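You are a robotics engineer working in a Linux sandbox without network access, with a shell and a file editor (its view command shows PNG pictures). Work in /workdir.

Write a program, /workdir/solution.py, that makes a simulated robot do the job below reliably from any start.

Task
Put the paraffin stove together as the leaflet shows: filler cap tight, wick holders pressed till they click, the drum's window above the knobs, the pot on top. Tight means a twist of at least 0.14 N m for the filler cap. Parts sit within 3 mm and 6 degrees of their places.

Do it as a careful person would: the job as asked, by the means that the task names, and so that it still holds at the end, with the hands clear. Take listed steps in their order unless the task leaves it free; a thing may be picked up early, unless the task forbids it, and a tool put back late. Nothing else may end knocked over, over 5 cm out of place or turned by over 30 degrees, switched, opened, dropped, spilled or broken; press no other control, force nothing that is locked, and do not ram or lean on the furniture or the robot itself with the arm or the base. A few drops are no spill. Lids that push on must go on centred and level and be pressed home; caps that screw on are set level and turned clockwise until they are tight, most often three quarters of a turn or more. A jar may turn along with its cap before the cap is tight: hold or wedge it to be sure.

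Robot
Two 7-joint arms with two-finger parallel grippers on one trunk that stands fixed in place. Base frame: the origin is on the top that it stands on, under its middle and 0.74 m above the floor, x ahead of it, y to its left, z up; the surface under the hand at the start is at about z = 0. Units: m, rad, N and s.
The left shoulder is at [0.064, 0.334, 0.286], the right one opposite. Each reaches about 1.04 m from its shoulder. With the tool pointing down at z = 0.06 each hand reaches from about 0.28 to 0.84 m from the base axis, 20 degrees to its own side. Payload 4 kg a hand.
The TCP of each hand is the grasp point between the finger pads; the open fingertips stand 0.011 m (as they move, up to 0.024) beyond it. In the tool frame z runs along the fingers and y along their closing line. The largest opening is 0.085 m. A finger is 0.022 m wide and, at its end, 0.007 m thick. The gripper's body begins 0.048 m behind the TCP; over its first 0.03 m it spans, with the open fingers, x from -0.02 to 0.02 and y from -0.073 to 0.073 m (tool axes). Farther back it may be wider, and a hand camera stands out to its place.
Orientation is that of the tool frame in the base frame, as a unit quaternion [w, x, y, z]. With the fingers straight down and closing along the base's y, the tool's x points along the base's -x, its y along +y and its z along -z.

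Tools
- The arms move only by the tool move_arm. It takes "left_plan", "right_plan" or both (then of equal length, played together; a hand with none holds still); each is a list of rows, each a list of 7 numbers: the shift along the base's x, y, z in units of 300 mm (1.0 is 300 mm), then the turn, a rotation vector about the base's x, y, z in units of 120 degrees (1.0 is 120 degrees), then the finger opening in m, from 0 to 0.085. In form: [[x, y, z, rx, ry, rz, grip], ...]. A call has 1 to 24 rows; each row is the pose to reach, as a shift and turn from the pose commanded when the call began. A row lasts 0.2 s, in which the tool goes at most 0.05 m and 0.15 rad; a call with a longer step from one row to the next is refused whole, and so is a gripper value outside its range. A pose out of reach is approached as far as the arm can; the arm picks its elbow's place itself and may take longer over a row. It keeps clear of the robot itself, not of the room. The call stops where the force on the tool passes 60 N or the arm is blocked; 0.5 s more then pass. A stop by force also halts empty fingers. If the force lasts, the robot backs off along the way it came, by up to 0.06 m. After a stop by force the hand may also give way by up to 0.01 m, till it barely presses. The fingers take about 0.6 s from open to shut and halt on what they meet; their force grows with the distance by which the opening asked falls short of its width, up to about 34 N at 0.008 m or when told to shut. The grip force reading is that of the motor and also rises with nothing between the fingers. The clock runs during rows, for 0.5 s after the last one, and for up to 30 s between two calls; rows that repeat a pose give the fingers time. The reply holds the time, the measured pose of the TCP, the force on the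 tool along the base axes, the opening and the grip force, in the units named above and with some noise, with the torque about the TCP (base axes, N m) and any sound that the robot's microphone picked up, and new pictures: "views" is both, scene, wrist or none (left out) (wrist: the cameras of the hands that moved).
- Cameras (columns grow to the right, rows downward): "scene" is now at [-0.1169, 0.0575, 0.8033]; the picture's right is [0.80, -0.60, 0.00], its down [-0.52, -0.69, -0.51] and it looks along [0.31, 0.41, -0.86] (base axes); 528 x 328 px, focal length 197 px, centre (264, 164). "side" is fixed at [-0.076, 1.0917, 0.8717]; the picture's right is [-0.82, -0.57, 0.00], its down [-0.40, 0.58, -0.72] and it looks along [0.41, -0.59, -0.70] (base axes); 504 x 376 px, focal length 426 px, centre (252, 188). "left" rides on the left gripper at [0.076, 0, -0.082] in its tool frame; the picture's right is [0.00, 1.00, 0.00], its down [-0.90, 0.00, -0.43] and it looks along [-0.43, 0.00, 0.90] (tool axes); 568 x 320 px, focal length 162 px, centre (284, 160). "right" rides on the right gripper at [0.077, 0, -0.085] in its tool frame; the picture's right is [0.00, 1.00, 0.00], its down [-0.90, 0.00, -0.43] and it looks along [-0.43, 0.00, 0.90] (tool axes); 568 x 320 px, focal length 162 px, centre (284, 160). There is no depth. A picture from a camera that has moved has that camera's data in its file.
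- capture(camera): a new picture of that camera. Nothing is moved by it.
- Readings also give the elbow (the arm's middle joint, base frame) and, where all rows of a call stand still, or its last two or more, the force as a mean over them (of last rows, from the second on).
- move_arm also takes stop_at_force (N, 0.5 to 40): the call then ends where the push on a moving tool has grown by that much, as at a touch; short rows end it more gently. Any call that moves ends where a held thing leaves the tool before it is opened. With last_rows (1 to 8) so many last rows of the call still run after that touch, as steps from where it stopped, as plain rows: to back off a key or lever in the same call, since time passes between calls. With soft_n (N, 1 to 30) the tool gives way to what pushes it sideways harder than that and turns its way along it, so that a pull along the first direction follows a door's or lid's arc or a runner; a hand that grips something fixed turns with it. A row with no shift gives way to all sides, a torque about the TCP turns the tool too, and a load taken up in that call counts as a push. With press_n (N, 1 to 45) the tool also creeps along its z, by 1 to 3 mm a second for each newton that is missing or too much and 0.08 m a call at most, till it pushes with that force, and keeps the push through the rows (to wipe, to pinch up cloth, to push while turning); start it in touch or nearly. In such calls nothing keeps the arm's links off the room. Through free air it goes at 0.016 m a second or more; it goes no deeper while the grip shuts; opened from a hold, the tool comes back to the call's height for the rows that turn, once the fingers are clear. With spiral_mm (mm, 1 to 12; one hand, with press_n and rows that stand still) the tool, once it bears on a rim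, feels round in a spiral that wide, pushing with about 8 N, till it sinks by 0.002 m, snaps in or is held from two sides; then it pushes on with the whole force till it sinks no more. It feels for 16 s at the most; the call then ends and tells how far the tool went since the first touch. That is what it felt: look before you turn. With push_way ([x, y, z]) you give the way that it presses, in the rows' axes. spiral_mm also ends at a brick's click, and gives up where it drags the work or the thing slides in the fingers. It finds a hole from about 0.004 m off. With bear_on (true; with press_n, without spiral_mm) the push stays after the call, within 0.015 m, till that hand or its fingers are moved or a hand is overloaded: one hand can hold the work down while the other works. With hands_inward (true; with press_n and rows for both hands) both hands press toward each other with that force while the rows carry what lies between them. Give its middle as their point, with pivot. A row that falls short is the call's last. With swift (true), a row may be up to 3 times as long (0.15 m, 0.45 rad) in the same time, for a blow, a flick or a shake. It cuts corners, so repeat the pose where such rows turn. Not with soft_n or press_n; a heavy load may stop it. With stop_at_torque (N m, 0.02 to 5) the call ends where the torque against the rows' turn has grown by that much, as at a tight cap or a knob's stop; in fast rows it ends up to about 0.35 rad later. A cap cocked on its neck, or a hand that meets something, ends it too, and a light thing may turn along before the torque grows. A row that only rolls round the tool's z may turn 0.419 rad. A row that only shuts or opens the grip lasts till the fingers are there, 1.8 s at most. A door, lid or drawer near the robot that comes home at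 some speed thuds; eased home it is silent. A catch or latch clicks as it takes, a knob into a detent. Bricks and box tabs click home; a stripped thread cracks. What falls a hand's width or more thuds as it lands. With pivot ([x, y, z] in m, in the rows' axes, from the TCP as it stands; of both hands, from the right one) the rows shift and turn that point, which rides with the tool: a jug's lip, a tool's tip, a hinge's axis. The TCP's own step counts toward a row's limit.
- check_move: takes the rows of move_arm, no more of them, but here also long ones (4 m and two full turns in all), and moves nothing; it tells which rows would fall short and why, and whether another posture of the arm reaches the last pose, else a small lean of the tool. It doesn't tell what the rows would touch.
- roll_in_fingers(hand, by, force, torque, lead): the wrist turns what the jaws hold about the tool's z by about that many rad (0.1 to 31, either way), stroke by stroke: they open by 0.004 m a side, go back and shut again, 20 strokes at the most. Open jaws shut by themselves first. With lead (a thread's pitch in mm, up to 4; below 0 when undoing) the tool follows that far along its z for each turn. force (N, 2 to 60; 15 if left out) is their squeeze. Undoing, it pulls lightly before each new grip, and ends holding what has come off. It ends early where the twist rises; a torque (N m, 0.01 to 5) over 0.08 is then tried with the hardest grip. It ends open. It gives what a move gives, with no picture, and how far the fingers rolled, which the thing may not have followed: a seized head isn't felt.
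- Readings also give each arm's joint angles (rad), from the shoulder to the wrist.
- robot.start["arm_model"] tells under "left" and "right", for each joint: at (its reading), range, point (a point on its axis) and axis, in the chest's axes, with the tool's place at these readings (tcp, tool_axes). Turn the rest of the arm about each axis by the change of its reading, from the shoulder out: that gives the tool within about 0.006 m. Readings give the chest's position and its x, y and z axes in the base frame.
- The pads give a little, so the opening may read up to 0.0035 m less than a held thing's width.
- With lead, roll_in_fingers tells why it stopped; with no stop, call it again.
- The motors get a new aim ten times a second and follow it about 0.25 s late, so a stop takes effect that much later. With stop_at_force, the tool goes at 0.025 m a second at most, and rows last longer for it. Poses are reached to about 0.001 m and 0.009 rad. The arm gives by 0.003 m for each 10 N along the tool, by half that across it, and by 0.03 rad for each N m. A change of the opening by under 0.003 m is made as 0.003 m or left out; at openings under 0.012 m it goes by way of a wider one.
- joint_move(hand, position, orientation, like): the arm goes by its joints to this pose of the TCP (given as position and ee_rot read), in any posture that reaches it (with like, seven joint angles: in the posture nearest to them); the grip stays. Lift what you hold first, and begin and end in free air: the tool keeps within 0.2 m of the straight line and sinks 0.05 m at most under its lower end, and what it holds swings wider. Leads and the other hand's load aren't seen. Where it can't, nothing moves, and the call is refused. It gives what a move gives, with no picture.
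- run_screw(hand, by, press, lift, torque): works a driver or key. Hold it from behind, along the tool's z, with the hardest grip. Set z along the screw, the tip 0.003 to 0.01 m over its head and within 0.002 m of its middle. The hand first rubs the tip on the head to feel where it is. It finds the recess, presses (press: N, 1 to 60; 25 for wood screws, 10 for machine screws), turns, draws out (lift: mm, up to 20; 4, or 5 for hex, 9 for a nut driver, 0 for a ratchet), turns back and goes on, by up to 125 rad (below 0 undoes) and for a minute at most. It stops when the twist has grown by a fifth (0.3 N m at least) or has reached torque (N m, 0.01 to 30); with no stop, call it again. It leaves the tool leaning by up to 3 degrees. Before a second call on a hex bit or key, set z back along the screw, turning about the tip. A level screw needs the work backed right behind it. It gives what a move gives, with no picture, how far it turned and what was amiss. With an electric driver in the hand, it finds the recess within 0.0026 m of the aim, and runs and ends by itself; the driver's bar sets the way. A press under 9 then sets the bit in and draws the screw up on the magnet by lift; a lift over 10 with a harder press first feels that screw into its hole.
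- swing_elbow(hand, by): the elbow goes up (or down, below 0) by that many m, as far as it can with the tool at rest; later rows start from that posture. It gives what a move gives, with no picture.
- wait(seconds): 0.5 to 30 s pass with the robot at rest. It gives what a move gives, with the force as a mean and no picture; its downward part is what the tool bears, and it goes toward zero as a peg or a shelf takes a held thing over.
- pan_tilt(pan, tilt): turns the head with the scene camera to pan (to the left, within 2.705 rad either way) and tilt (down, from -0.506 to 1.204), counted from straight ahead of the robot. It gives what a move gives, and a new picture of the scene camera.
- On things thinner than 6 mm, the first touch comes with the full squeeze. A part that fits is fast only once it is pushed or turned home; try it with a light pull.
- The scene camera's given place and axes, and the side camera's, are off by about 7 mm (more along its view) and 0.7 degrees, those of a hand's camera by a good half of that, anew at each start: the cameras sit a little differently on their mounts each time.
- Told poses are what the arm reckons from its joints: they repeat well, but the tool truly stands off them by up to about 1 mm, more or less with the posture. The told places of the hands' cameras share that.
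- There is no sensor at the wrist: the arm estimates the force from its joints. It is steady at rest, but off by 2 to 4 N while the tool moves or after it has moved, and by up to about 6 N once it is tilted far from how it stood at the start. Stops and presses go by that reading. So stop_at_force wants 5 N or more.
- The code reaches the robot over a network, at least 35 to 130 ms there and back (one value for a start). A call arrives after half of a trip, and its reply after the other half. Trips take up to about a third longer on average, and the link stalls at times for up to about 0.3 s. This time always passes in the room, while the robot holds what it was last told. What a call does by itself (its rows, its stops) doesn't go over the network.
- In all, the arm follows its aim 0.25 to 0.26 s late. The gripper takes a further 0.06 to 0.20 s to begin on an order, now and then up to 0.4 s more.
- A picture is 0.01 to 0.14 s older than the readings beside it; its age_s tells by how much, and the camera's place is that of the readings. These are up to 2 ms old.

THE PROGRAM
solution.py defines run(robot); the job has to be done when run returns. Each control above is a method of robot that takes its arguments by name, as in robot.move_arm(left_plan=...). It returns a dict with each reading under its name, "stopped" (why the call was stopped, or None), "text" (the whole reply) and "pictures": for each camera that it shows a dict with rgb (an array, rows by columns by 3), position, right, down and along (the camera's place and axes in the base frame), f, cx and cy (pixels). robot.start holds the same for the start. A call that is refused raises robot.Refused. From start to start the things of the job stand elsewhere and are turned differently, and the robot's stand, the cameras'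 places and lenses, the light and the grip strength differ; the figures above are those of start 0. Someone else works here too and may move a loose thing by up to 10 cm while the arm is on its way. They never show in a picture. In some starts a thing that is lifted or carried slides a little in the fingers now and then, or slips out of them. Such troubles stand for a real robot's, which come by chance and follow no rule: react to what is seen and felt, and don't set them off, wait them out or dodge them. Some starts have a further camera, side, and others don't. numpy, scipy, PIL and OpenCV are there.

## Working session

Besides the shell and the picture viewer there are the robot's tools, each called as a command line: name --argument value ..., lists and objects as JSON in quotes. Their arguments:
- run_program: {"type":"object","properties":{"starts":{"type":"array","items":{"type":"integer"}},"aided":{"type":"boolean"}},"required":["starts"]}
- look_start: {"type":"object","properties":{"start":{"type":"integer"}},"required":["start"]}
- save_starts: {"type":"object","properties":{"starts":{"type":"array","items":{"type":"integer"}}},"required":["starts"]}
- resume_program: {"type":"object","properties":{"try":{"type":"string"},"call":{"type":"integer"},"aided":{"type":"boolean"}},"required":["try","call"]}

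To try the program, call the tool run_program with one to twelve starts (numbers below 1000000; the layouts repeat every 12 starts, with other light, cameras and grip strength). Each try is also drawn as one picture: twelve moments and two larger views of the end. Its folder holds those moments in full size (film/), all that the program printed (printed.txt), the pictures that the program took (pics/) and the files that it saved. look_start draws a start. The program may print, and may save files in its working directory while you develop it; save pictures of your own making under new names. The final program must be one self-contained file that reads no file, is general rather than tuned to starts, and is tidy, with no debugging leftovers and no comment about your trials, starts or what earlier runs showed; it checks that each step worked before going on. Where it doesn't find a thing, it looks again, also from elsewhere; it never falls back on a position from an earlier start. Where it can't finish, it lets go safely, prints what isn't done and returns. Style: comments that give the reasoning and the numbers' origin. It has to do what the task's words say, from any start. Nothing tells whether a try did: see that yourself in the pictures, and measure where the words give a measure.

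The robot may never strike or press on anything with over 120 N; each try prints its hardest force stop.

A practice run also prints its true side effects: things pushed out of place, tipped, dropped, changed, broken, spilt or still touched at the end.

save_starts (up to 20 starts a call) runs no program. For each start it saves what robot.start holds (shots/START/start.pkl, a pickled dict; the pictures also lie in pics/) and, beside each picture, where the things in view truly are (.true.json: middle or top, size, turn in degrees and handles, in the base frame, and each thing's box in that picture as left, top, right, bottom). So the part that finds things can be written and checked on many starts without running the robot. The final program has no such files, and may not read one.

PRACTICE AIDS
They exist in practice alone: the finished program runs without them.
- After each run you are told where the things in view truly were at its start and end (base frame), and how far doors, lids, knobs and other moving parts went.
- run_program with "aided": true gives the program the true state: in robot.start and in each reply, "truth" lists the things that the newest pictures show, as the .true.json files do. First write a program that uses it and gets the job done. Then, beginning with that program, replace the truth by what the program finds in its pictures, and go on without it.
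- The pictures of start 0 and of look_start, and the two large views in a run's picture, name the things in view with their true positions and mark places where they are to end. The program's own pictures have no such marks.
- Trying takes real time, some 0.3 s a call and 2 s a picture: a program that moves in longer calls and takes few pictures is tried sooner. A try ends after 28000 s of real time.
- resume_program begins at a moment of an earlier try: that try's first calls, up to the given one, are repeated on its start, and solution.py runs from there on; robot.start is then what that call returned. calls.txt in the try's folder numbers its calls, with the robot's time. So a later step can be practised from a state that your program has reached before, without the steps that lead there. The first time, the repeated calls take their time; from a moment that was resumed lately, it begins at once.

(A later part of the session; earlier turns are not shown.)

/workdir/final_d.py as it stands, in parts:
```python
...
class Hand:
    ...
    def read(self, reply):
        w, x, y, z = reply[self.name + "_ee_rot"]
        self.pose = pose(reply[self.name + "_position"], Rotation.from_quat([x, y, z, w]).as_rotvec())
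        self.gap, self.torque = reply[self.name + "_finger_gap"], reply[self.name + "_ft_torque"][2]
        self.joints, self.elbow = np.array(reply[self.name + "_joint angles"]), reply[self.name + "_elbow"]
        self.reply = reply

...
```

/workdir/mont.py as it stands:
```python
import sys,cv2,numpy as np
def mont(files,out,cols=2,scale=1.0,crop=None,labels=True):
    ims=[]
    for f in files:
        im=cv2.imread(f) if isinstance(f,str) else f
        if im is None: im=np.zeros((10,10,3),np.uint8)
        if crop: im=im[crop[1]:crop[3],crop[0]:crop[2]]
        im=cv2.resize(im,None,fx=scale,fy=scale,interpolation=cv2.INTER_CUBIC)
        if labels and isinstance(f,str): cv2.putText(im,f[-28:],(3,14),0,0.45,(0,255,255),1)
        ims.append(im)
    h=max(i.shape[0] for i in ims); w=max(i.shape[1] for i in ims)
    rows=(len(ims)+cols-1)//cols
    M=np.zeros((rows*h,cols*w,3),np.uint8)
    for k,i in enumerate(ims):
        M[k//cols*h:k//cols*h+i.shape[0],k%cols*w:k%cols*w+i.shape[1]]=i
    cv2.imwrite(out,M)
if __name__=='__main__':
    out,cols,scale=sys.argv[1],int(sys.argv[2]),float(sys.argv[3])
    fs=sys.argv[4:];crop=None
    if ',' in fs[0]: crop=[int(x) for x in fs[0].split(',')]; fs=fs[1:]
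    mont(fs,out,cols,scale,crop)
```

run_program --starts '[101,102,103,104,105,106,107,108,109,110,111,112]'

```text
start 101: the program ran to its end; ended at 568 s after 344 calls; force stops 0; side effects: none; picture: runs/048_start101/film.png
truly, at the start (base frame, m): stove tank middle [0.31, 0.429, 0.039], turned -92.0 degrees; flame cap middle [0.302, 0.175, 0.034], turned -93.0 degrees; flame cap middle [0.297, 0.105, 0.034], turned -93.0 degrees; flame cap middle [0.293, 0.035, 0.034], turned -93.0 degrees; stove drum middle [0.409, 0.788, 0.061], turned -36.0 degrees; pot grate middle [0.278, 0.676, 0.017], turned -86.0 degrees; stone dizi pot middle [0.395, 0.057, 0.06], turned -93.0 degrees; wick holder middle [0.227, 0.179, 0.024], turned -93.0 degrees; wick holder middle [0.223, 0.109, 0.024], turned -93.0 degrees; wick holder middle [0.218, 0.04, 0.024], turned -93.0 degrees; filler cap middle [0.25, -0.02, 0.017], turned -93.0 degrees; left stove tray middle [0.364, 0.733, 0.007], turned -86.0 degrees; right stove tray middle [0.351, 0.079, 0.007], turned -93.0 degrees; stove leaflet middle [0.659, 0.352, 0.133], turned -88.0 degrees; yellow t-shirt middle [0.201, -0.209, 0.033], its own corners (two of the hem, then the upper outer ends) [[0.137, -0.204, 0.001], [0.175, -0.214, 0.001], [0.226, -0.302, 0.001], [0.151, -0.13, 0.001]], the middle of its top edge [0.298, -0.225, 0.002], 22% lying open
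truly, at the end (base frame, m): stove tank middle [0.31, 0.429, 0.039], turned -92.0 degrees; flame cap middle [0.356, 0.46, 0.083], turned -33.0 degrees; flame cap middle [0.301, 0.493, 0.083], turned -16.0 degrees; flame cap middle [0.299, 0.429, 0.083], turned -15.0 degrees; stove drum middle [0.32, 0.462, 0.105], turned -92.0 degrees; pot grate middle [0.321, 0.461, 0.162], turned -92.0 degrees; stone dizi pot middle [0.32, 0.462, 0.227], turned -27.0 degrees; wick holder middle [0.356, 0.46, 0.068], turned -55.0 degrees; wick holder middle [0.299, 0.43, 0.068], turned -14.0 degrees; wick holder middle [0.301, 0.494, 0.068], turned -4.0 degrees; filler cap middle [0.315, 0.336, 0.073], turned 145.0 degrees; left stove tray middle [0.364, 0.733, 0.007], turned -86.0 degrees; folded red t-shirt middle [0.151, -0.59, 0.01], turned -91.0 degrees
The stove is together.

start 102: the program ran to its end; ended at 573 s after 336 calls; force stops 0; side effects: none; picture: runs/048_start102/film.png
truly, at the start (base frame, m): stove tank middle [0.301, 0.457, 0.039], turned -80.0 degrees; flame cap middle [0.307, 0.218, 0.034], turned -87.0 degrees; flame cap middle [0.311, 0.148, 0.034], turned -87.0 degrees; flame cap middle [0.314, 0.078, 0.034], turned -87.0 degrees; stove drum middle [0.453, 0.824, 0.061], turned -43.0 degrees; pot grate middle [0.311, 0.727, 0.017], turned -93.0 degrees; stone dizi pot middle [0.413, 0.111, 0.06], turned -87.0 degrees; wick holder middle [0.232, 0.214, 0.024], turned -87.0 degrees; wick holder middle [0.236, 0.144, 0.024], turned -87.0 degrees; wick holder middle [0.239, 0.075, 0.024], turned -87.0 degrees; filler cap middle [0.277, 0.019, 0.017], turned -87.0 degrees; right stove tray middle [0.367, 0.128, 0.007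], turned -87.0 degrees; yellow t-shirt middle [0.201, -0.159, 0.033], its own corners (two of the hem, then the upper outer ends) [[0.137, -0.154, 0.001], [0.175, -0.164, 0.001], [0.226, -0.252, 0.001], [0.151, -0.08, 0.001]], the middle of its top edge [0.298, -0.175, 0.002], 22% lying open; stove leaflet middle [0.666, 0.396, 0.133], turned -91.0 degrees; left stove tray middle [0.403, 0.774, 0.007], turned -93.0 degrees
truly, at the end (base frame, m): stove tank middle [0.302, 0.457, 0.039], turned -79.0 degrees; flame cap middle [0.29, 0.455, 0.083], turned -27.0 degrees; flame cap middle [0.279, 0.519, 0.083], turned -17.0 degrees; flame cap middle [0.34, 0.497, 0.083], turned -7.0 degrees; stove drum middle [0.304, 0.491, 0.105], turned -80.0 degrees; pot grate middle [0.304, 0.491, 0.162], turned -139.0 degrees; stone dizi pot middle [0.303, 0.49, 0.227], turned -18.0 degrees; wick holder middle [0.291, 0.456, 0.068], turned -38.0 degrees; wick holder middle [0.339, 0.497, 0.068], turned -47.0 degrees; wick holder middle [0.279, 0.519, 0.068], turned 13.0 degrees; filler cap middle [0.326, 0.367, 0.073], turned 153.0 degrees; left stove tray middle [0.403, 0.774, 0.007], turned -93.0 degrees; folded red t-shirt middle [0.151, -0.54, 0.01], turned -91.0 degrees
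The stove is together.

start 103: the program ran to its end; ended at 696 s after 398 calls; force stops 0; side effects: none; picture: runs/048_start103/film.png
truly, at the start (base frame, m): stove tank middle [0.242, 0.008, 0.039], turned -63.0 degrees; flame cap middle [0.269, -0.23, 0.034], turned -94.0 degrees; flame cap middle [0.264, -0.3, 0.034], turned -94.0 degrees; flame cap middle [0.259, -0.369, 0.034], turned -94.0 degrees; stove drum middle [0.351, 0.409, 0.061], turned -36.0 degrees; pot grate middle [0.221, 0.295, 0.017], turned -86.0 degrees; stone dizi pot middle [0.361, -0.349, 0.06], turned -94.0 degrees; wick holder middle [0.194, -0.225, 0.024], turned -94.0 degrees; wick holder middle [0.189, -0.294, 0.024], turned -94.0 degrees; wick holder middle [0.184, -0.364, 0.024], turned -94.0 degrees; filler cap middle [0.215, -0.424, 0.017], turned -94.0 degrees; stove leaflet middle [0.624, -0.072, 0.133], turned -90.0 degrees; right stove tray middle [0.317, -0.327, 0.007], turned -94.0 degrees; yellow t-shirt middle [0.151, -0.609, 0.033], its own corners (two of the hem, then the upper outer ends) [[0.087, -0.604, 0.001], [0.125, -0.614, 0.001], [0.176, -0.702, 0.001], [0.101, -0.53, 0.001]], the middle of its top edge [0.248, -0.625, 0.002], 22% lying open
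truly, at the end (base frame, m): stove tank middle [0.242, 0.008, 0.039], turned -63.0 degrees; flame cap middle [0.203, 0.061, 0.083], turned -87.0 degrees; flame cap middle [0.267, 0.057, 0.083], turned -77.0 degrees; flame cap middle [0.232, 0.004, 0.083], turned -96.0 degrees; stove drum middle [0.234, 0.041, 0.105], turned -63.0 degrees; pot grate middle [0.235, 0.041, 0.162], turned -123.0 degrees; stone dizi pot middle [0.235, 0.041, 0.227], turned -26.0 degrees; wick holder middle [0.267, 0.058, 0.068], turned -97.0 degrees; wick holder middle [0.203, 0.061, 0.068], turned -102.0 degrees; wick holder middle [0.232, 0.004, 0.068], turned 133.0 degrees; filler cap middle [0.292, -0.071, 0.073], turned -177.0 degrees; yellow t-shirt middle [0.151, -0.609, 0.033], its own corners (two of the hem, then the upper outer ends) [[0.087, -0.604, 0.001], [0.125, -0.614, 0.001], [0.176, -0.702, 0.001], [0.101, -0.53, 0.001]], the middle of its top edge [0.248, -0.625, 0.002], 22% lying open
The stove is together.

start 104: the program ran to its end; ended at 608 s after 348 calls; force stops 0; side effects: none; picture: runs/048_start104/film.png
truly, at the start (base frame, m): stove tank middle [0.359, 0.449, 0.039], turned -83.0 degrees; flame cap middle [0.309, 0.223, 0.034], turned -96.0 degrees; flame cap middle [0.302, 0.153, 0.034], turned -96.0 degrees; flame cap middle [0.295, 0.084, 0.034], turned -96.0 degrees; stove drum middle [0.404, 0.867, 0.061], turned -28.0 degrees; pot grate middle [0.291, 0.737, 0.017], turned -78.0 degrees; stone dizi pot middle [0.397, 0.102, 0.06], turned -96.0 degrees; wick holder middle [0.234, 0.23, 0.024], turned -96.0 degrees; wick holder middle [0.227, 0.161, 0.024], turned -96.0 degrees; wick holder middle [0.221,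 0.091, 0.024], turned -96.0 degrees; filler cap middle [0.25, 0.031, 0.017], turned -96.0 degrees; right stove tray middle [0.354, 0.125, 0.007], turned -96.0 degrees; left stove tray middle [0.368, 0.806, 0.007], turned -78.0 degrees; yellow t-shirt middle [0.201, -0.159, 0.033], its own corners (two of the hem, then the upper outer ends) [[0.137, -0.154, 0.001], [0.175, -0.164, 0.001], [0.226, -0.252, 0.001], [0.151, -0.08, 0.001]], the middle of its top edge [0.298, -0.175, 0.002], 22% lying open; stove leaflet middle [0.674, 0.355, 0.133], turned -89.0 degrees
truly, at the end (base frame, m): stove tank middle [0.359, 0.449, 0.039], turned -83.0 degrees; flame cap middle [0.348, 0.448, 0.083], turned -48.0 degrees; flame cap middle [0.339, 0.512, 0.083], turned -28.0 degrees; flame cap middle [0.398, 0.487, 0.083], turned -28.0 degrees; stove drum middle [0.363, 0.481, 0.105], turned -84.0 degrees; pot grate middle [0.363, 0.481, 0.162], turned -83.0 degrees; stone dizi pot middle [0.362, 0.482, 0.227], turned -39.0 degrees; wick holder middle [0.348, 0.448, 0.068], turned -177.0 degrees; wick holder middle [0.399, 0.487, 0.068], turned -48.0 degrees; wick holder middle [0.34, 0.512, 0.068], turned 15.0 degrees; filler cap middle [0.378, 0.357, 0.073], turned 152.0 degrees; left stove tray middle [0.368, 0.806, 0.007], turned -78.0 degrees; folded red t-shirt middle [0.151, -0.54, 0.01], turned -91.0 degrees
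The stove is together.

start 105: the program ran to its end; ended at 553 s after 320 calls; force stops 0; side effects: none; picture: runs/048_start105/film.png
truly, at the start (base frame, m): stove tank middle [0.342, 0.458, 0.039], turned -86.0 degrees; flame cap middle [0.31, 0.228, 0.034], turned -93.0 degrees; flame cap middle [0.306, 0.158, 0.034], turned -93.0 degrees; flame cap middle [0.302, 0.089, 0.034], turned -93.0 degrees; stove drum middle [0.407, 0.821, 0.061], turned -41.0 degrees; pot grate middle [0.267, 0.72, 0.017], turned -91.0 degrees; stone dizi pot middle [0.404, 0.111, 0.06], turned -93.0 degrees; wick holder middle [0.235, 0.232, 0.024], turned -93.0 degrees; wick holder middle [0.231, 0.162, 0.024], turned -93.0 degrees; wick holder middle [0.228, 0.092, 0.024], turned -93.0 degrees; filler cap middle [0.259, 0.033, 0.017], turned -93.0 degrees; right stove tray middle [0.36, 0.132, 0.007], turned -93.0 degrees; yellow t-shirt middle [0.201, -0.159, 0.033], its own corners (two of the hem, then the upper outer ends) [[0.137, -0.154, 0.001], [0.175, -0.164, 0.001], [0.226, -0.252, 0.001], [0.151, -0.08, 0.001]], the middle of its top edge [0.298, -0.175, 0.002], 22% lying open; stove leaflet middle [0.676, 0.413, 0.133], turned -93.0 degrees; left stove tray middle [0.358, 0.769, 0.007], turned -91.0 degrees
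truly, at the end (base frame, m): stove tank middle [0.341, 0.458, 0.039], turned -86.0 degrees; flame cap middle [0.331, 0.458, 0.083], turned -49.0 degrees; flame cap middle [0.325, 0.522, 0.083], turned -20.0 degrees; flame cap middle [0.384, 0.494, 0.083], turned -20.0 degrees; stove drum middle [0.348, 0.491, 0.105], turned -86.0 degrees; pot grate middle [0.348, 0.491, 0.162], turned -146.0 degrees; stone dizi pot middle [0.346, 0.491, 0.227], turned -30.0 degrees; wick holder middle [0.33, 0.458, 0.068], turned -47.0 degrees; wick holder middle [0.384, 0.494, 0.068], turned -49.0 degrees; wick holder middle [0.326, 0.522, 0.068], turned 5.0 degrees; filler cap middle [0.355, 0.366, 0.073], turned 148.0 degrees; left stove tray middle [0.358, 0.77, 0.007], turned -91.0 degrees; folded red t-shirt middle [0.151, -0.54, 0.01], turned -91.0 degrees
The stove is together.

start 106: the program ran to its end; ended at 657 s after 418 calls; force stops 0; side effects: none; picture: runs/048_start106/film.png
truly, at the start (base frame, m): stove tank middle [0.241, 0.466, 0.039], turned -94.0 degrees; flame cap middle [0.254, 0.218, 0.034], turned -89.0 degrees; flame cap middle [0.255, 0.149, 0.034], turned -89.0 degrees; flame cap middle [0.256, 0.079, 0.034], turned -89.0 degrees; stove drum middle [0.357, 0.849, 0.061], turned -47.0 degrees; pot grate middle [0.208, 0.762, 0.017], turned -97.0 degrees; stone dizi pot middle [0.356, 0.108, 0.06], turned -89.0 degrees; wick holder middle [0.179, 0.217, 0.024], turned -89.0 degrees; wick holder middle [0.18, 0.148, 0.024], turned -89.0 degrees; wick holder middle [0.181, 0.078, 0.024], turned -89.0 degrees; filler cap middle [0.217, 0.021, 0.017], turned -89.0 degrees; stove leaflet middle [0.632, 0.4, 0.133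], turned -92.0 degrees; right stove tray middle [0.31, 0.126, 0.007], turned -89.0 degrees; left stove tray middle [0.304, 0.802, 0.007], turned -97.0 degrees; yellow t-shirt middle [0.151, -0.159, 0.033], its own corners (two of the hem, then the upper outer ends) [[0.087, -0.154, 0.001], [0.125, -0.164, 0.001], [0.176, -0.252, 0.001], [0.101, -0.08, 0.001]], the middle of its top edge [0.248, -0.175, 0.002], 22% lying open
truly, at the end (base frame, m): stove tank middle [0.242, 0.465, 0.039], turned -94.0 degrees; flame cap middle [0.23, 0.466, 0.083], turned -23.0 degrees; flame cap middle [0.235, 0.531, 0.083], turned 7.0 degrees; flame cap middle [0.287, 0.495, 0.083], turned 3.0 degrees; stove drum middle [0.251, 0.498, 0.105], turned -94.0 degrees; pot grate middle [0.251, 0.498, 0.162], turned -153.0 degrees; stone dizi pot middle [0.251, 0.498, 0.227], turned -12.0 degrees; wick holder middle [0.231, 0.466, 0.068], turned -14.0 degrees; wick holder middle [0.235, 0.53, 0.068], turned 69.0 degrees; wick holder middle [0.288, 0.495, 0.068], turned 32.0 degrees; filler cap middle [0.243, 0.372, 0.073], turned 164.0 degrees; left stove tray middle [0.304, 0.802, 0.007], turned -97.0 degrees; folded red t-shirt middle [0.101, -0.54, 0.01], turned -91.0 degrees
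The stove is together.

start 107: the program ran to its end; ended at 638 s after 350 calls; force stops 0; side effects: none; picture: runs/048_start107/film.png
truly, at the start (base frame, m): stove tank middle [0.261, 0.121, 0.039], turned -82.0 degrees; flame cap middle [0.264, -0.136, 0.034], turned -96.0 degrees; flame cap middle [0.257, -0.205, 0.034], turned -96.0 degrees; flame cap middle [0.25, -0.274, 0.034], turned -96.0 degrees; stove drum middle [0.412, 0.484, 0.061], turned -46.0 degrees; pot grate middle [0.265, 0.395, 0.017], turned -96.0 degrees; stone dizi pot middle [0.352, -0.256, 0.06], turned -96.0 degrees; wick holder middle [0.189, -0.128, 0.024], turned -96.0 degrees; wick holder middle [0.182, -0.198, 0.024], turned -96.0 degrees; wick holder middle [0.175, -0.267, 0.024], turned -96.0 degrees; filler cap middle [0.205, -0.328, 0.017], turned -96.0 degrees; stove leaflet middle [0.614, 0.05, 0.133], turned -90.0 degrees; right stove tray middle [0.309, -0.233, 0.007], turned -96.0 degrees
truly, at the end (base frame, m): stove tank middle [0.261, 0.121, 0.039], turned -82.0 degrees; flame cap middle [0.3, 0.16, 0.083], turned -67.0 degrees; flame cap middle [0.242, 0.183, 0.083], turned -67.0 degrees; flame cap middle [0.249, 0.12, 0.083], turned -76.0 degrees; stove drum middle [0.264, 0.155, 0.105], turned -81.0 degrees; pot grate middle [0.265, 0.155, 0.162], turned -142.0 degrees; stone dizi pot middle [0.265, 0.155, 0.227], turned -77.0 degrees; wick holder middle [0.241, 0.184, 0.068], turned 3.0 degrees; wick holder middle [0.3, 0.16, 0.068], turned -47.0 degrees; wick holder middle [0.25, 0.12, 0.068], turned 177.0 degrees; filler cap middle [0.281, 0.03, 0.073], turned 103.0 degrees; yellow t-shirt middle [0.151, -0.509, 0.033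], its own corners (two of the hem, then the upper outer ends) [[0.087, -0.504, 0.001], [0.125, -0.514, 0.001], [0.176, -0.602, 0.001], [0.101, -0.43, 0.001]], the middle of its top edge [0.248, -0.525, 0.002], 22% lying open; folded red t-shirt middle [0.101, -0.89, 0.01], turned -91.0 degrees
The stove is together.

start 108: the program ran to its end; ended at 1039 s after 514 calls; force stops 0; side effects: none; picture: runs/048_start108/film.png
truly, at the start (base frame, m): stove tank middle [0.342, 0.464, 0.039], turned -102.0 degrees; flame cap middle [0.311, 0.225, 0.034], turned -93.0 degrees; flame cap middle [0.307, 0.156, 0.034], turned -93.0 degrees; flame cap middle [0.303, 0.086, 0.034], turned -93.0 degrees; stove drum middle [0.426, 0.844, 0.061], turned -38.0 degrees; pot grate middle [0.291, 0.737, 0.017], turned -88.0 degrees; stone dizi pot middle [0.405, 0.108, 0.06], turned -93.0 degrees; wick holder middle [0.236, 0.229, 0.024], turned -93.0 degrees; wick holder middle [0.232, 0.16, 0.024], turned -93.0 degrees; wick holder middle [0.229, 0.09, 0.024], turned -93.0 degrees; filler cap middle [0.26, 0.031, 0.017], turned -93.0 degrees; right stove tray middle [0.361, 0.129, 0.007], turned -93.0 degrees; yellow t-shirt middle [0.201, -0.159, 0.033], its own corners (two of the hem, then the upper outer ends) [[0.137, -0.154, 0.001], [0.175, -0.164, 0.001], [0.226, -0.252, 0.001], [0.151, -0.08, 0.001]], the middle of its top edge [0.298, -0.175, 0.002], 22% lying open; left stove tray middle [0.38, 0.79, 0.007], turned -88.0 degrees; stove leaflet middle [0.662, 0.355, 0.133], turned -89.0 degrees
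truly, at the end (base frame, m): stove tank middle [0.342, 0.464, 0.039], turned -102.0 degrees; flame cap middle [0.331, 0.467, 0.083], turned -46.0 degrees; flame cap middle [0.344, 0.529, 0.083], turned -26.0 degrees; flame cap middle [0.392, 0.486, 0.083], turned -25.0 degrees; stove drum middle [0.357, 0.495, 0.105], turned -99.0 degrees; pot grate middle [0.357, 0.494, 0.162], turned -102.0 degrees; stone dizi pot middle [0.356, 0.495, 0.227], turned -36.0 degrees; wick holder middle [0.331, 0.467, 0.068], turned -18.0 degrees; wick holder middle [0.392, 0.486, 0.068], turned -65.0 degrees; wick holder middle [0.345, 0.53, 0.068], turned -15.0 degrees; filler cap middle [0.329, 0.371, 0.073], turned 155.0 degrees; left stove tray middle [0.38, 0.79, 0.007], turned -88.0 degrees; folded red t-shirt middle [0.151, -0.54, 0.01], turned -91.0 degrees
Trying again: the wick holder slipped out of the fingers.
Trying again: the wick holder slipped out of the fingers.
Trying again: the wick holder had fallen and has been set down anew.
Trying again: the wick holder had fallen and has been set down anew.
Trying again: the drum sits 0.4 mm and 7 degrees off.
The stove is together.

start 109: the program ran to its end; ended at 631 s after 359 calls; force stops 0; side effects: none; picture: runs/048_start109/film.png
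truly, at the start (base frame, m): stove tank middle [0.307, 0.464, 0.039], turned -95.0 degrees; flame cap middle [0.301, 0.219, 0.034], turned -89.0 degrees; flame cap middle [0.302, 0.149, 0.034], turned -89.0 degrees; flame cap middle [0.303, 0.079, 0.034], turned -89.0 degrees; stove drum middle [0.392, 0.842, 0.061], turned -33.0 degrees; pot grate middle [0.268, 0.723, 0.017], turned -83.0 degrees; stone dizi pot middle [0.403, 0.108, 0.06], turned -89.0 degrees; wick holder middle [0.226, 0.218, 0.024], turned -89.0 degrees; wick holder middle [0.227, 0.148, 0.024], turned -89.0 degrees; wick holder middle [0.228, 0.078, 0.024], turned -89.0 degrees; filler cap middle [0.264, 0.021, 0.017], turned -89.0 degrees; right stove tray middle [0.358, 0.126, 0.007], turned -89.0 degrees; stove leaflet middle [0.66, 0.4, 0.133], turned -91.0 degrees; yellow t-shirt middle [0.201, -0.159, 0.033], its own corners (two of the hem, then the upper outer ends) [[0.137, -0.154, 0.001], [0.175, -0.164, 0.001], [0.226, -0.252, 0.001], [0.151, -0.08, 0.001]], the middle of its top edge [0.298, -0.175, 0.002], 22% lying open; left stove tray middle [0.351, 0.785, 0.007], turned -83.0 degrees
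truly, at the end (base frame, m): stove tank middle [0.307, 0.463, 0.039], turned -94.0 degrees; flame cap middle [0.297, 0.464, 0.083], turned -31.0 degrees; flame cap middle [0.354, 0.493, 0.083], turned -19.0 degrees; flame cap middle [0.302, 0.529, 0.083], turned 15.0 degrees; stove drum middle [0.318, 0.496, 0.105], turned -93.0 degrees; pot grate middle [0.319, 0.497, 0.162], turned -94.0 degrees; stone dizi pot middle [0.318, 0.496, 0.227], turned -22.0 degrees; wick holder middle [0.297, 0.465, 0.068], turned -47.0 degrees; wick holder middle [0.354, 0.493, 0.068], turned -51.0 degrees; wick holder middle [0.301, 0.529, 0.068], turned 0.0 degrees; filler cap middle [0.308, 0.37, 0.073], turned 158.0 degrees; left stove tray middle [0.351, 0.785, 0.007], turned -83.0 degrees; folded red t-shirt middle [0.151, -0.54, 0.01], turned -91.0 degrees
Trying again: the flame cap has come askew in the fingers.
The stove is together.

start 110: the program ran to its end; ended at 753 s after 383 calls; force stops 0; side effects: none; picture: runs/048_start110/film.png
truly, at the start (base frame, m): stove tank middle [0.266, 0.004, 0.039], turned -106.0 degrees; flame cap middle [0.273, -0.226, 0.034], turned -92.0 degrees; flame cap middle [0.27, -0.295, 0.034], turned -92.0 degrees; flame cap middle [0.268, -0.365, 0.034], turned -92.0 degrees; stove drum middle [0.378, 0.405, 0.061], turned -44.0 degrees; pot grate middle [0.232, 0.313, 0.017], turned -94.0 degrees; stone dizi pot middle [0.369, -0.341, 0.06], turned -92.0 degrees; wick holder middle [0.198, -0.223, 0.024], turned -92.0 degrees; wick holder middle [0.195, -0.293, 0.024], turned -92.0 degrees; wick holder middle [0.193, -0.362, 0.024], turned -92.0 degrees; filler cap middle [0.226, -0.421, 0.017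], turned -92.0 degrees; stove leaflet middle [0.629, -0.036, 0.133], turned -90.0 degrees; right stove tray middle [0.325, -0.321, 0.007], turned -92.0 degrees; yellow t-shirt middle [0.151, -0.609, 0.033], its own corners (two of the hem, then the upper outer ends) [[0.087, -0.604, 0.001], [0.125, -0.614, 0.001], [0.176, -0.702, 0.001], [0.101, -0.53, 0.001]], the middle of its top edge [0.248, -0.625, 0.002], 22% lying open
truly, at the end (base frame, m): stove tank middle [0.266, 0.003, 0.039], turned -106.0 degrees; flame cap middle [0.275, 0.069, 0.083], turned -79.0 degrees; flame cap middle [0.318, 0.023, 0.083], turned -78.0 degrees; flame cap middle [0.255, 0.008, 0.083], turned -139.0 degrees; stove drum middle [0.282, 0.032, 0.105], turned -107.0 degrees; pot grate middle [0.282, 0.033, 0.162], turned -107.0 degrees; stone dizi pot middle [0.282, 0.034, 0.227], turned -29.0 degrees; wick holder middle [0.318, 0.022, 0.068], turned -139.0 degrees; wick holder middle [0.274, 0.069, 0.068], turned -111.0 degrees; wick holder middle [0.256, 0.007, 0.068], turned 91.0 degrees; filler cap middle [0.247, -0.088, 0.073], turned 178.0 degrees; yellow t-shirt middle [0.151, -0.609, 0.033], its own corners (two of the hem, then the upper outer ends) [[0.087, -0.604, 0.001], [0.125, -0.614, 0.001], [0.176, -0.702, 0.001], [0.101, -0.53, 0.001]], the middle of its top edge [0.248, -0.625, 0.002], 22% lying open
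The stove is together.

start 111: the program ran to its end; ended at 576 s after 326 calls; force stops 0; side effects: none; picture: runs/048_start111/film.png
truly, at the start (base frame, m): stove tank middle [0.351, 0.467, 0.039], turned -80.0 degrees; flame cap middle [0.318, 0.224, 0.034], turned -94.0 degrees; flame cap middle [0.314, 0.154, 0.034], turned -94.0 degrees; flame cap middle [0.309, 0.085, 0.034], turned -94.0 degrees; stove drum middle [0.427, 0.841, 0.061], turned -45.0 degrees; pot grate middle [0.28, 0.751, 0.017], turned -95.0 degrees; stone dizi pot middle [0.411, 0.106, 0.06], turned -94.0 degrees; wick holder middle [0.243, 0.229, 0.024], turned -94.0 degrees; wick holder middle [0.239, 0.159, 0.024], turned -94.0 degrees; wick holder middle [0.234, 0.089, 0.024], turned -94.0 degrees; filler cap middle [0.266, 0.03, 0.017], turned -94.0 degrees; right stove tray middle [0.367, 0.128, 0.007], turned -94.0 degrees; left stove tray middle [0.374, 0.794, 0.007], turned -95.0 degrees; stove leaflet middle [0.679, 0.406, 0.133], turned -92.0 degrees; yellow t-shirt middle [0.201, -0.159, 0.033], its own corners (two of the hem, then the upper outer ends) [[0.137, -0.154, 0.001], [0.175, -0.164, 0.001], [0.226, -0.252, 0.001], [0.151, -0.08, 0.001]], the middle of its top edge [0.298, -0.175, 0.002], 22% lying open
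truly, at the end (base frame, m): stove tank middle [0.351, 0.467, 0.039], turned -79.0 degrees; flame cap middle [0.327, 0.528, 0.083], turned -33.0 degrees; flame cap middle [0.34, 0.467, 0.083], turned -33.0 degrees; flame cap middle [0.388, 0.509, 0.083], turned -23.0 degrees; stove drum middle [0.351, 0.502, 0.105], turned -79.0 degrees; pot grate middle [0.351, 0.502, 0.162], turned -140.0 degrees; stone dizi pot middle [0.351, 0.501, 0.227], turned -26.0 degrees; wick holder middle [0.34, 0.466, 0.068], turned 179.0 degrees; wick holder middle [0.388, 0.508, 0.068], turned -43.0 degrees; wick holder middle [0.328, 0.529, 0.068], turned 7.0 degrees; filler cap middle [0.375, 0.377, 0.073], turned 154.0 degrees; left stove tray middle [0.374, 0.794, 0.007], turned -95.0 degrees; folded red t-shirt middle [0.151, -0.54, 0.01], turned -91.0 degrees
The stove is together.

start 112: the program ran to its end; ended at 662 s after 387 calls; force stops 0; side effects: none; picture: runs/048_start112/film.png
truly, at the start (base frame, m): stove tank middle [0.51, 0.004, 0.039], turned 169.0 degrees; flame cap middle [0.294, 0.035, 0.034], turned -179.0 degrees; flame cap middle [0.224, 0.034, 0.034], turned -179.0 degrees; flame cap middle [0.155, 0.032, 0.034], turned -179.0 degrees; stove drum middle [0.884, -0.12, 0.061], turned -143.0 degrees; pot grate middle [0.814, 0.038, 0.017], turned 167.0 degrees; stone dizi pot middle [0.185, -0.067, 0.06], turned -179.0 degrees; wick holder middle [0.293, 0.11, 0.024], turned -179.0 degrees; wick holder middle [0.223, 0.108, 0.024], turned -179.0 degrees; wick holder middle [0.153, 0.107, 0.024], turned -179.0 degrees; filler cap middle [0.096, 0.071, 0.017], turned -179.0 degrees; stove leaflet middle [0.41, -0.328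, 0.133], turned -180.0 degrees
truly, at the end (base frame, m): stove tank middle [0.51, 0.004, 0.039], turned 169.0 degrees; flame cap middle [0.535, -0.046, 0.083], turned 151.0 degrees; flame cap middle [0.576, 0.002, 0.083], turned 151.0 degrees; flame cap middle [0.513, 0.015, 0.083], turned 141.0 degrees; stove drum middle [0.543, -0.009, 0.105], turned 170.0 degrees; pot grate middle [0.544, -0.009, 0.162], turned 169.0 degrees; stone dizi pot middle [0.543, -0.009, 0.227], turned 141.0 degrees; wick holder middle [0.534, -0.046, 0.068], turned -160.0 degrees; wick holder middle [0.576, 0.003, 0.068], turned 162.0 degrees; wick holder middle [0.513, 0.015, 0.068], turned 175.0 degrees; filler cap middle [0.417, 0.014, 0.073], turned 30.0 degrees
The stove is together.
```

```bash
cd /workdir; python3 mont.py /tmp/m.png 4 0.62 $(for s in 101 102 103 104 105 106 107 108 109 110 111 112; do ls runs/048_start$s/film/11_*; done)
```

```text
(no output)
```

View /tmp/m.png

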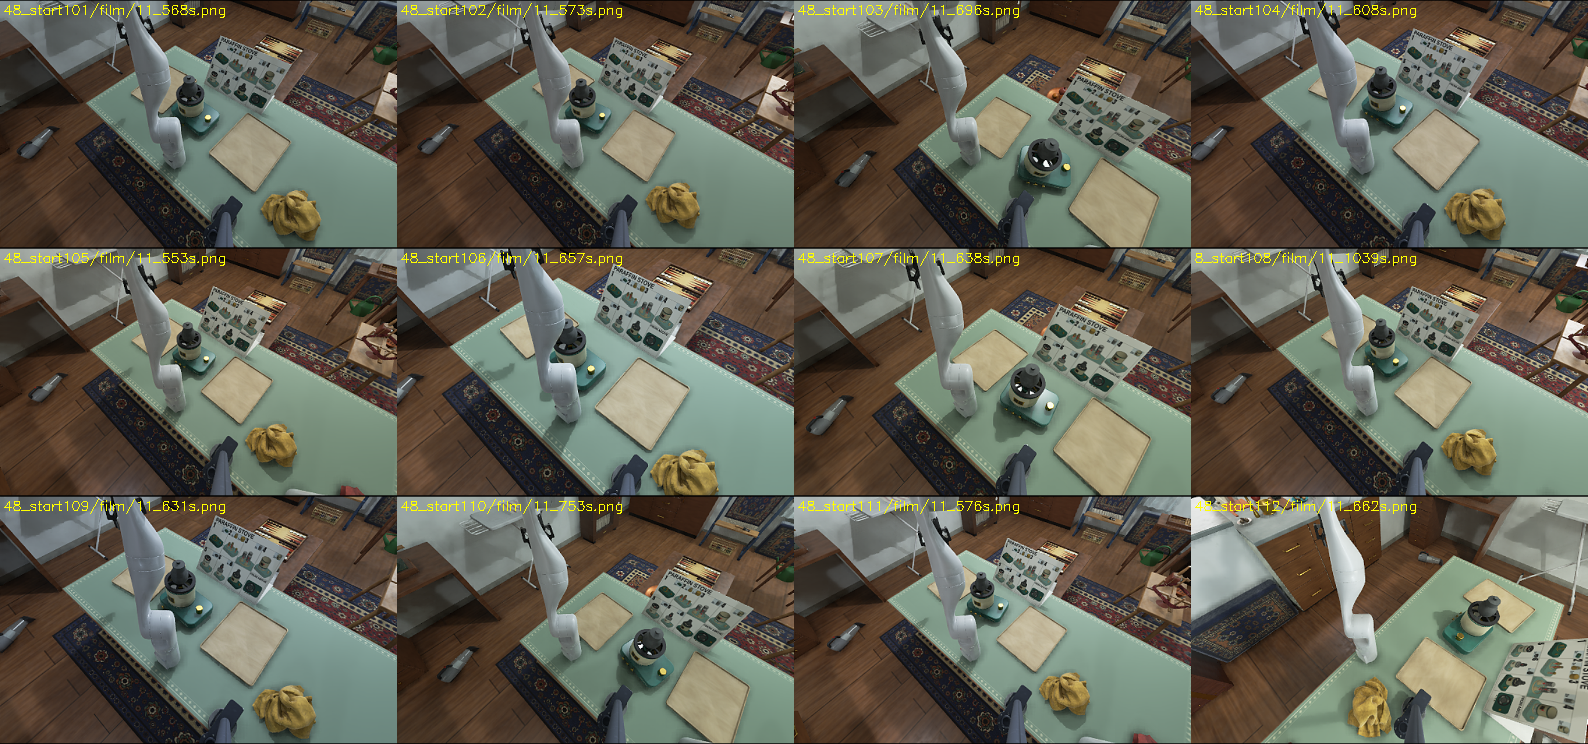

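```bash
cd /workdir && cmp solution.py final_d.py && echo same && python3 -c "import ast;ast.parse(open('solution.py').read());print('parses')" && wc -l solution.py && awk 'length>120' solution.py | wc -l && grep -nE "open\(|truth|pickle|DEV|imwrite|\.save\(" solution.py; grep -niE "start [0-9]|trial|earlier run|practice" solution.py; ls -d */ | head -50
```

```text
same
parses
2014 solution.py
0
__pycache__/
pics/
runs/
shots/
src/
src_b/
src_c/
src_d/
start0/
v/
```

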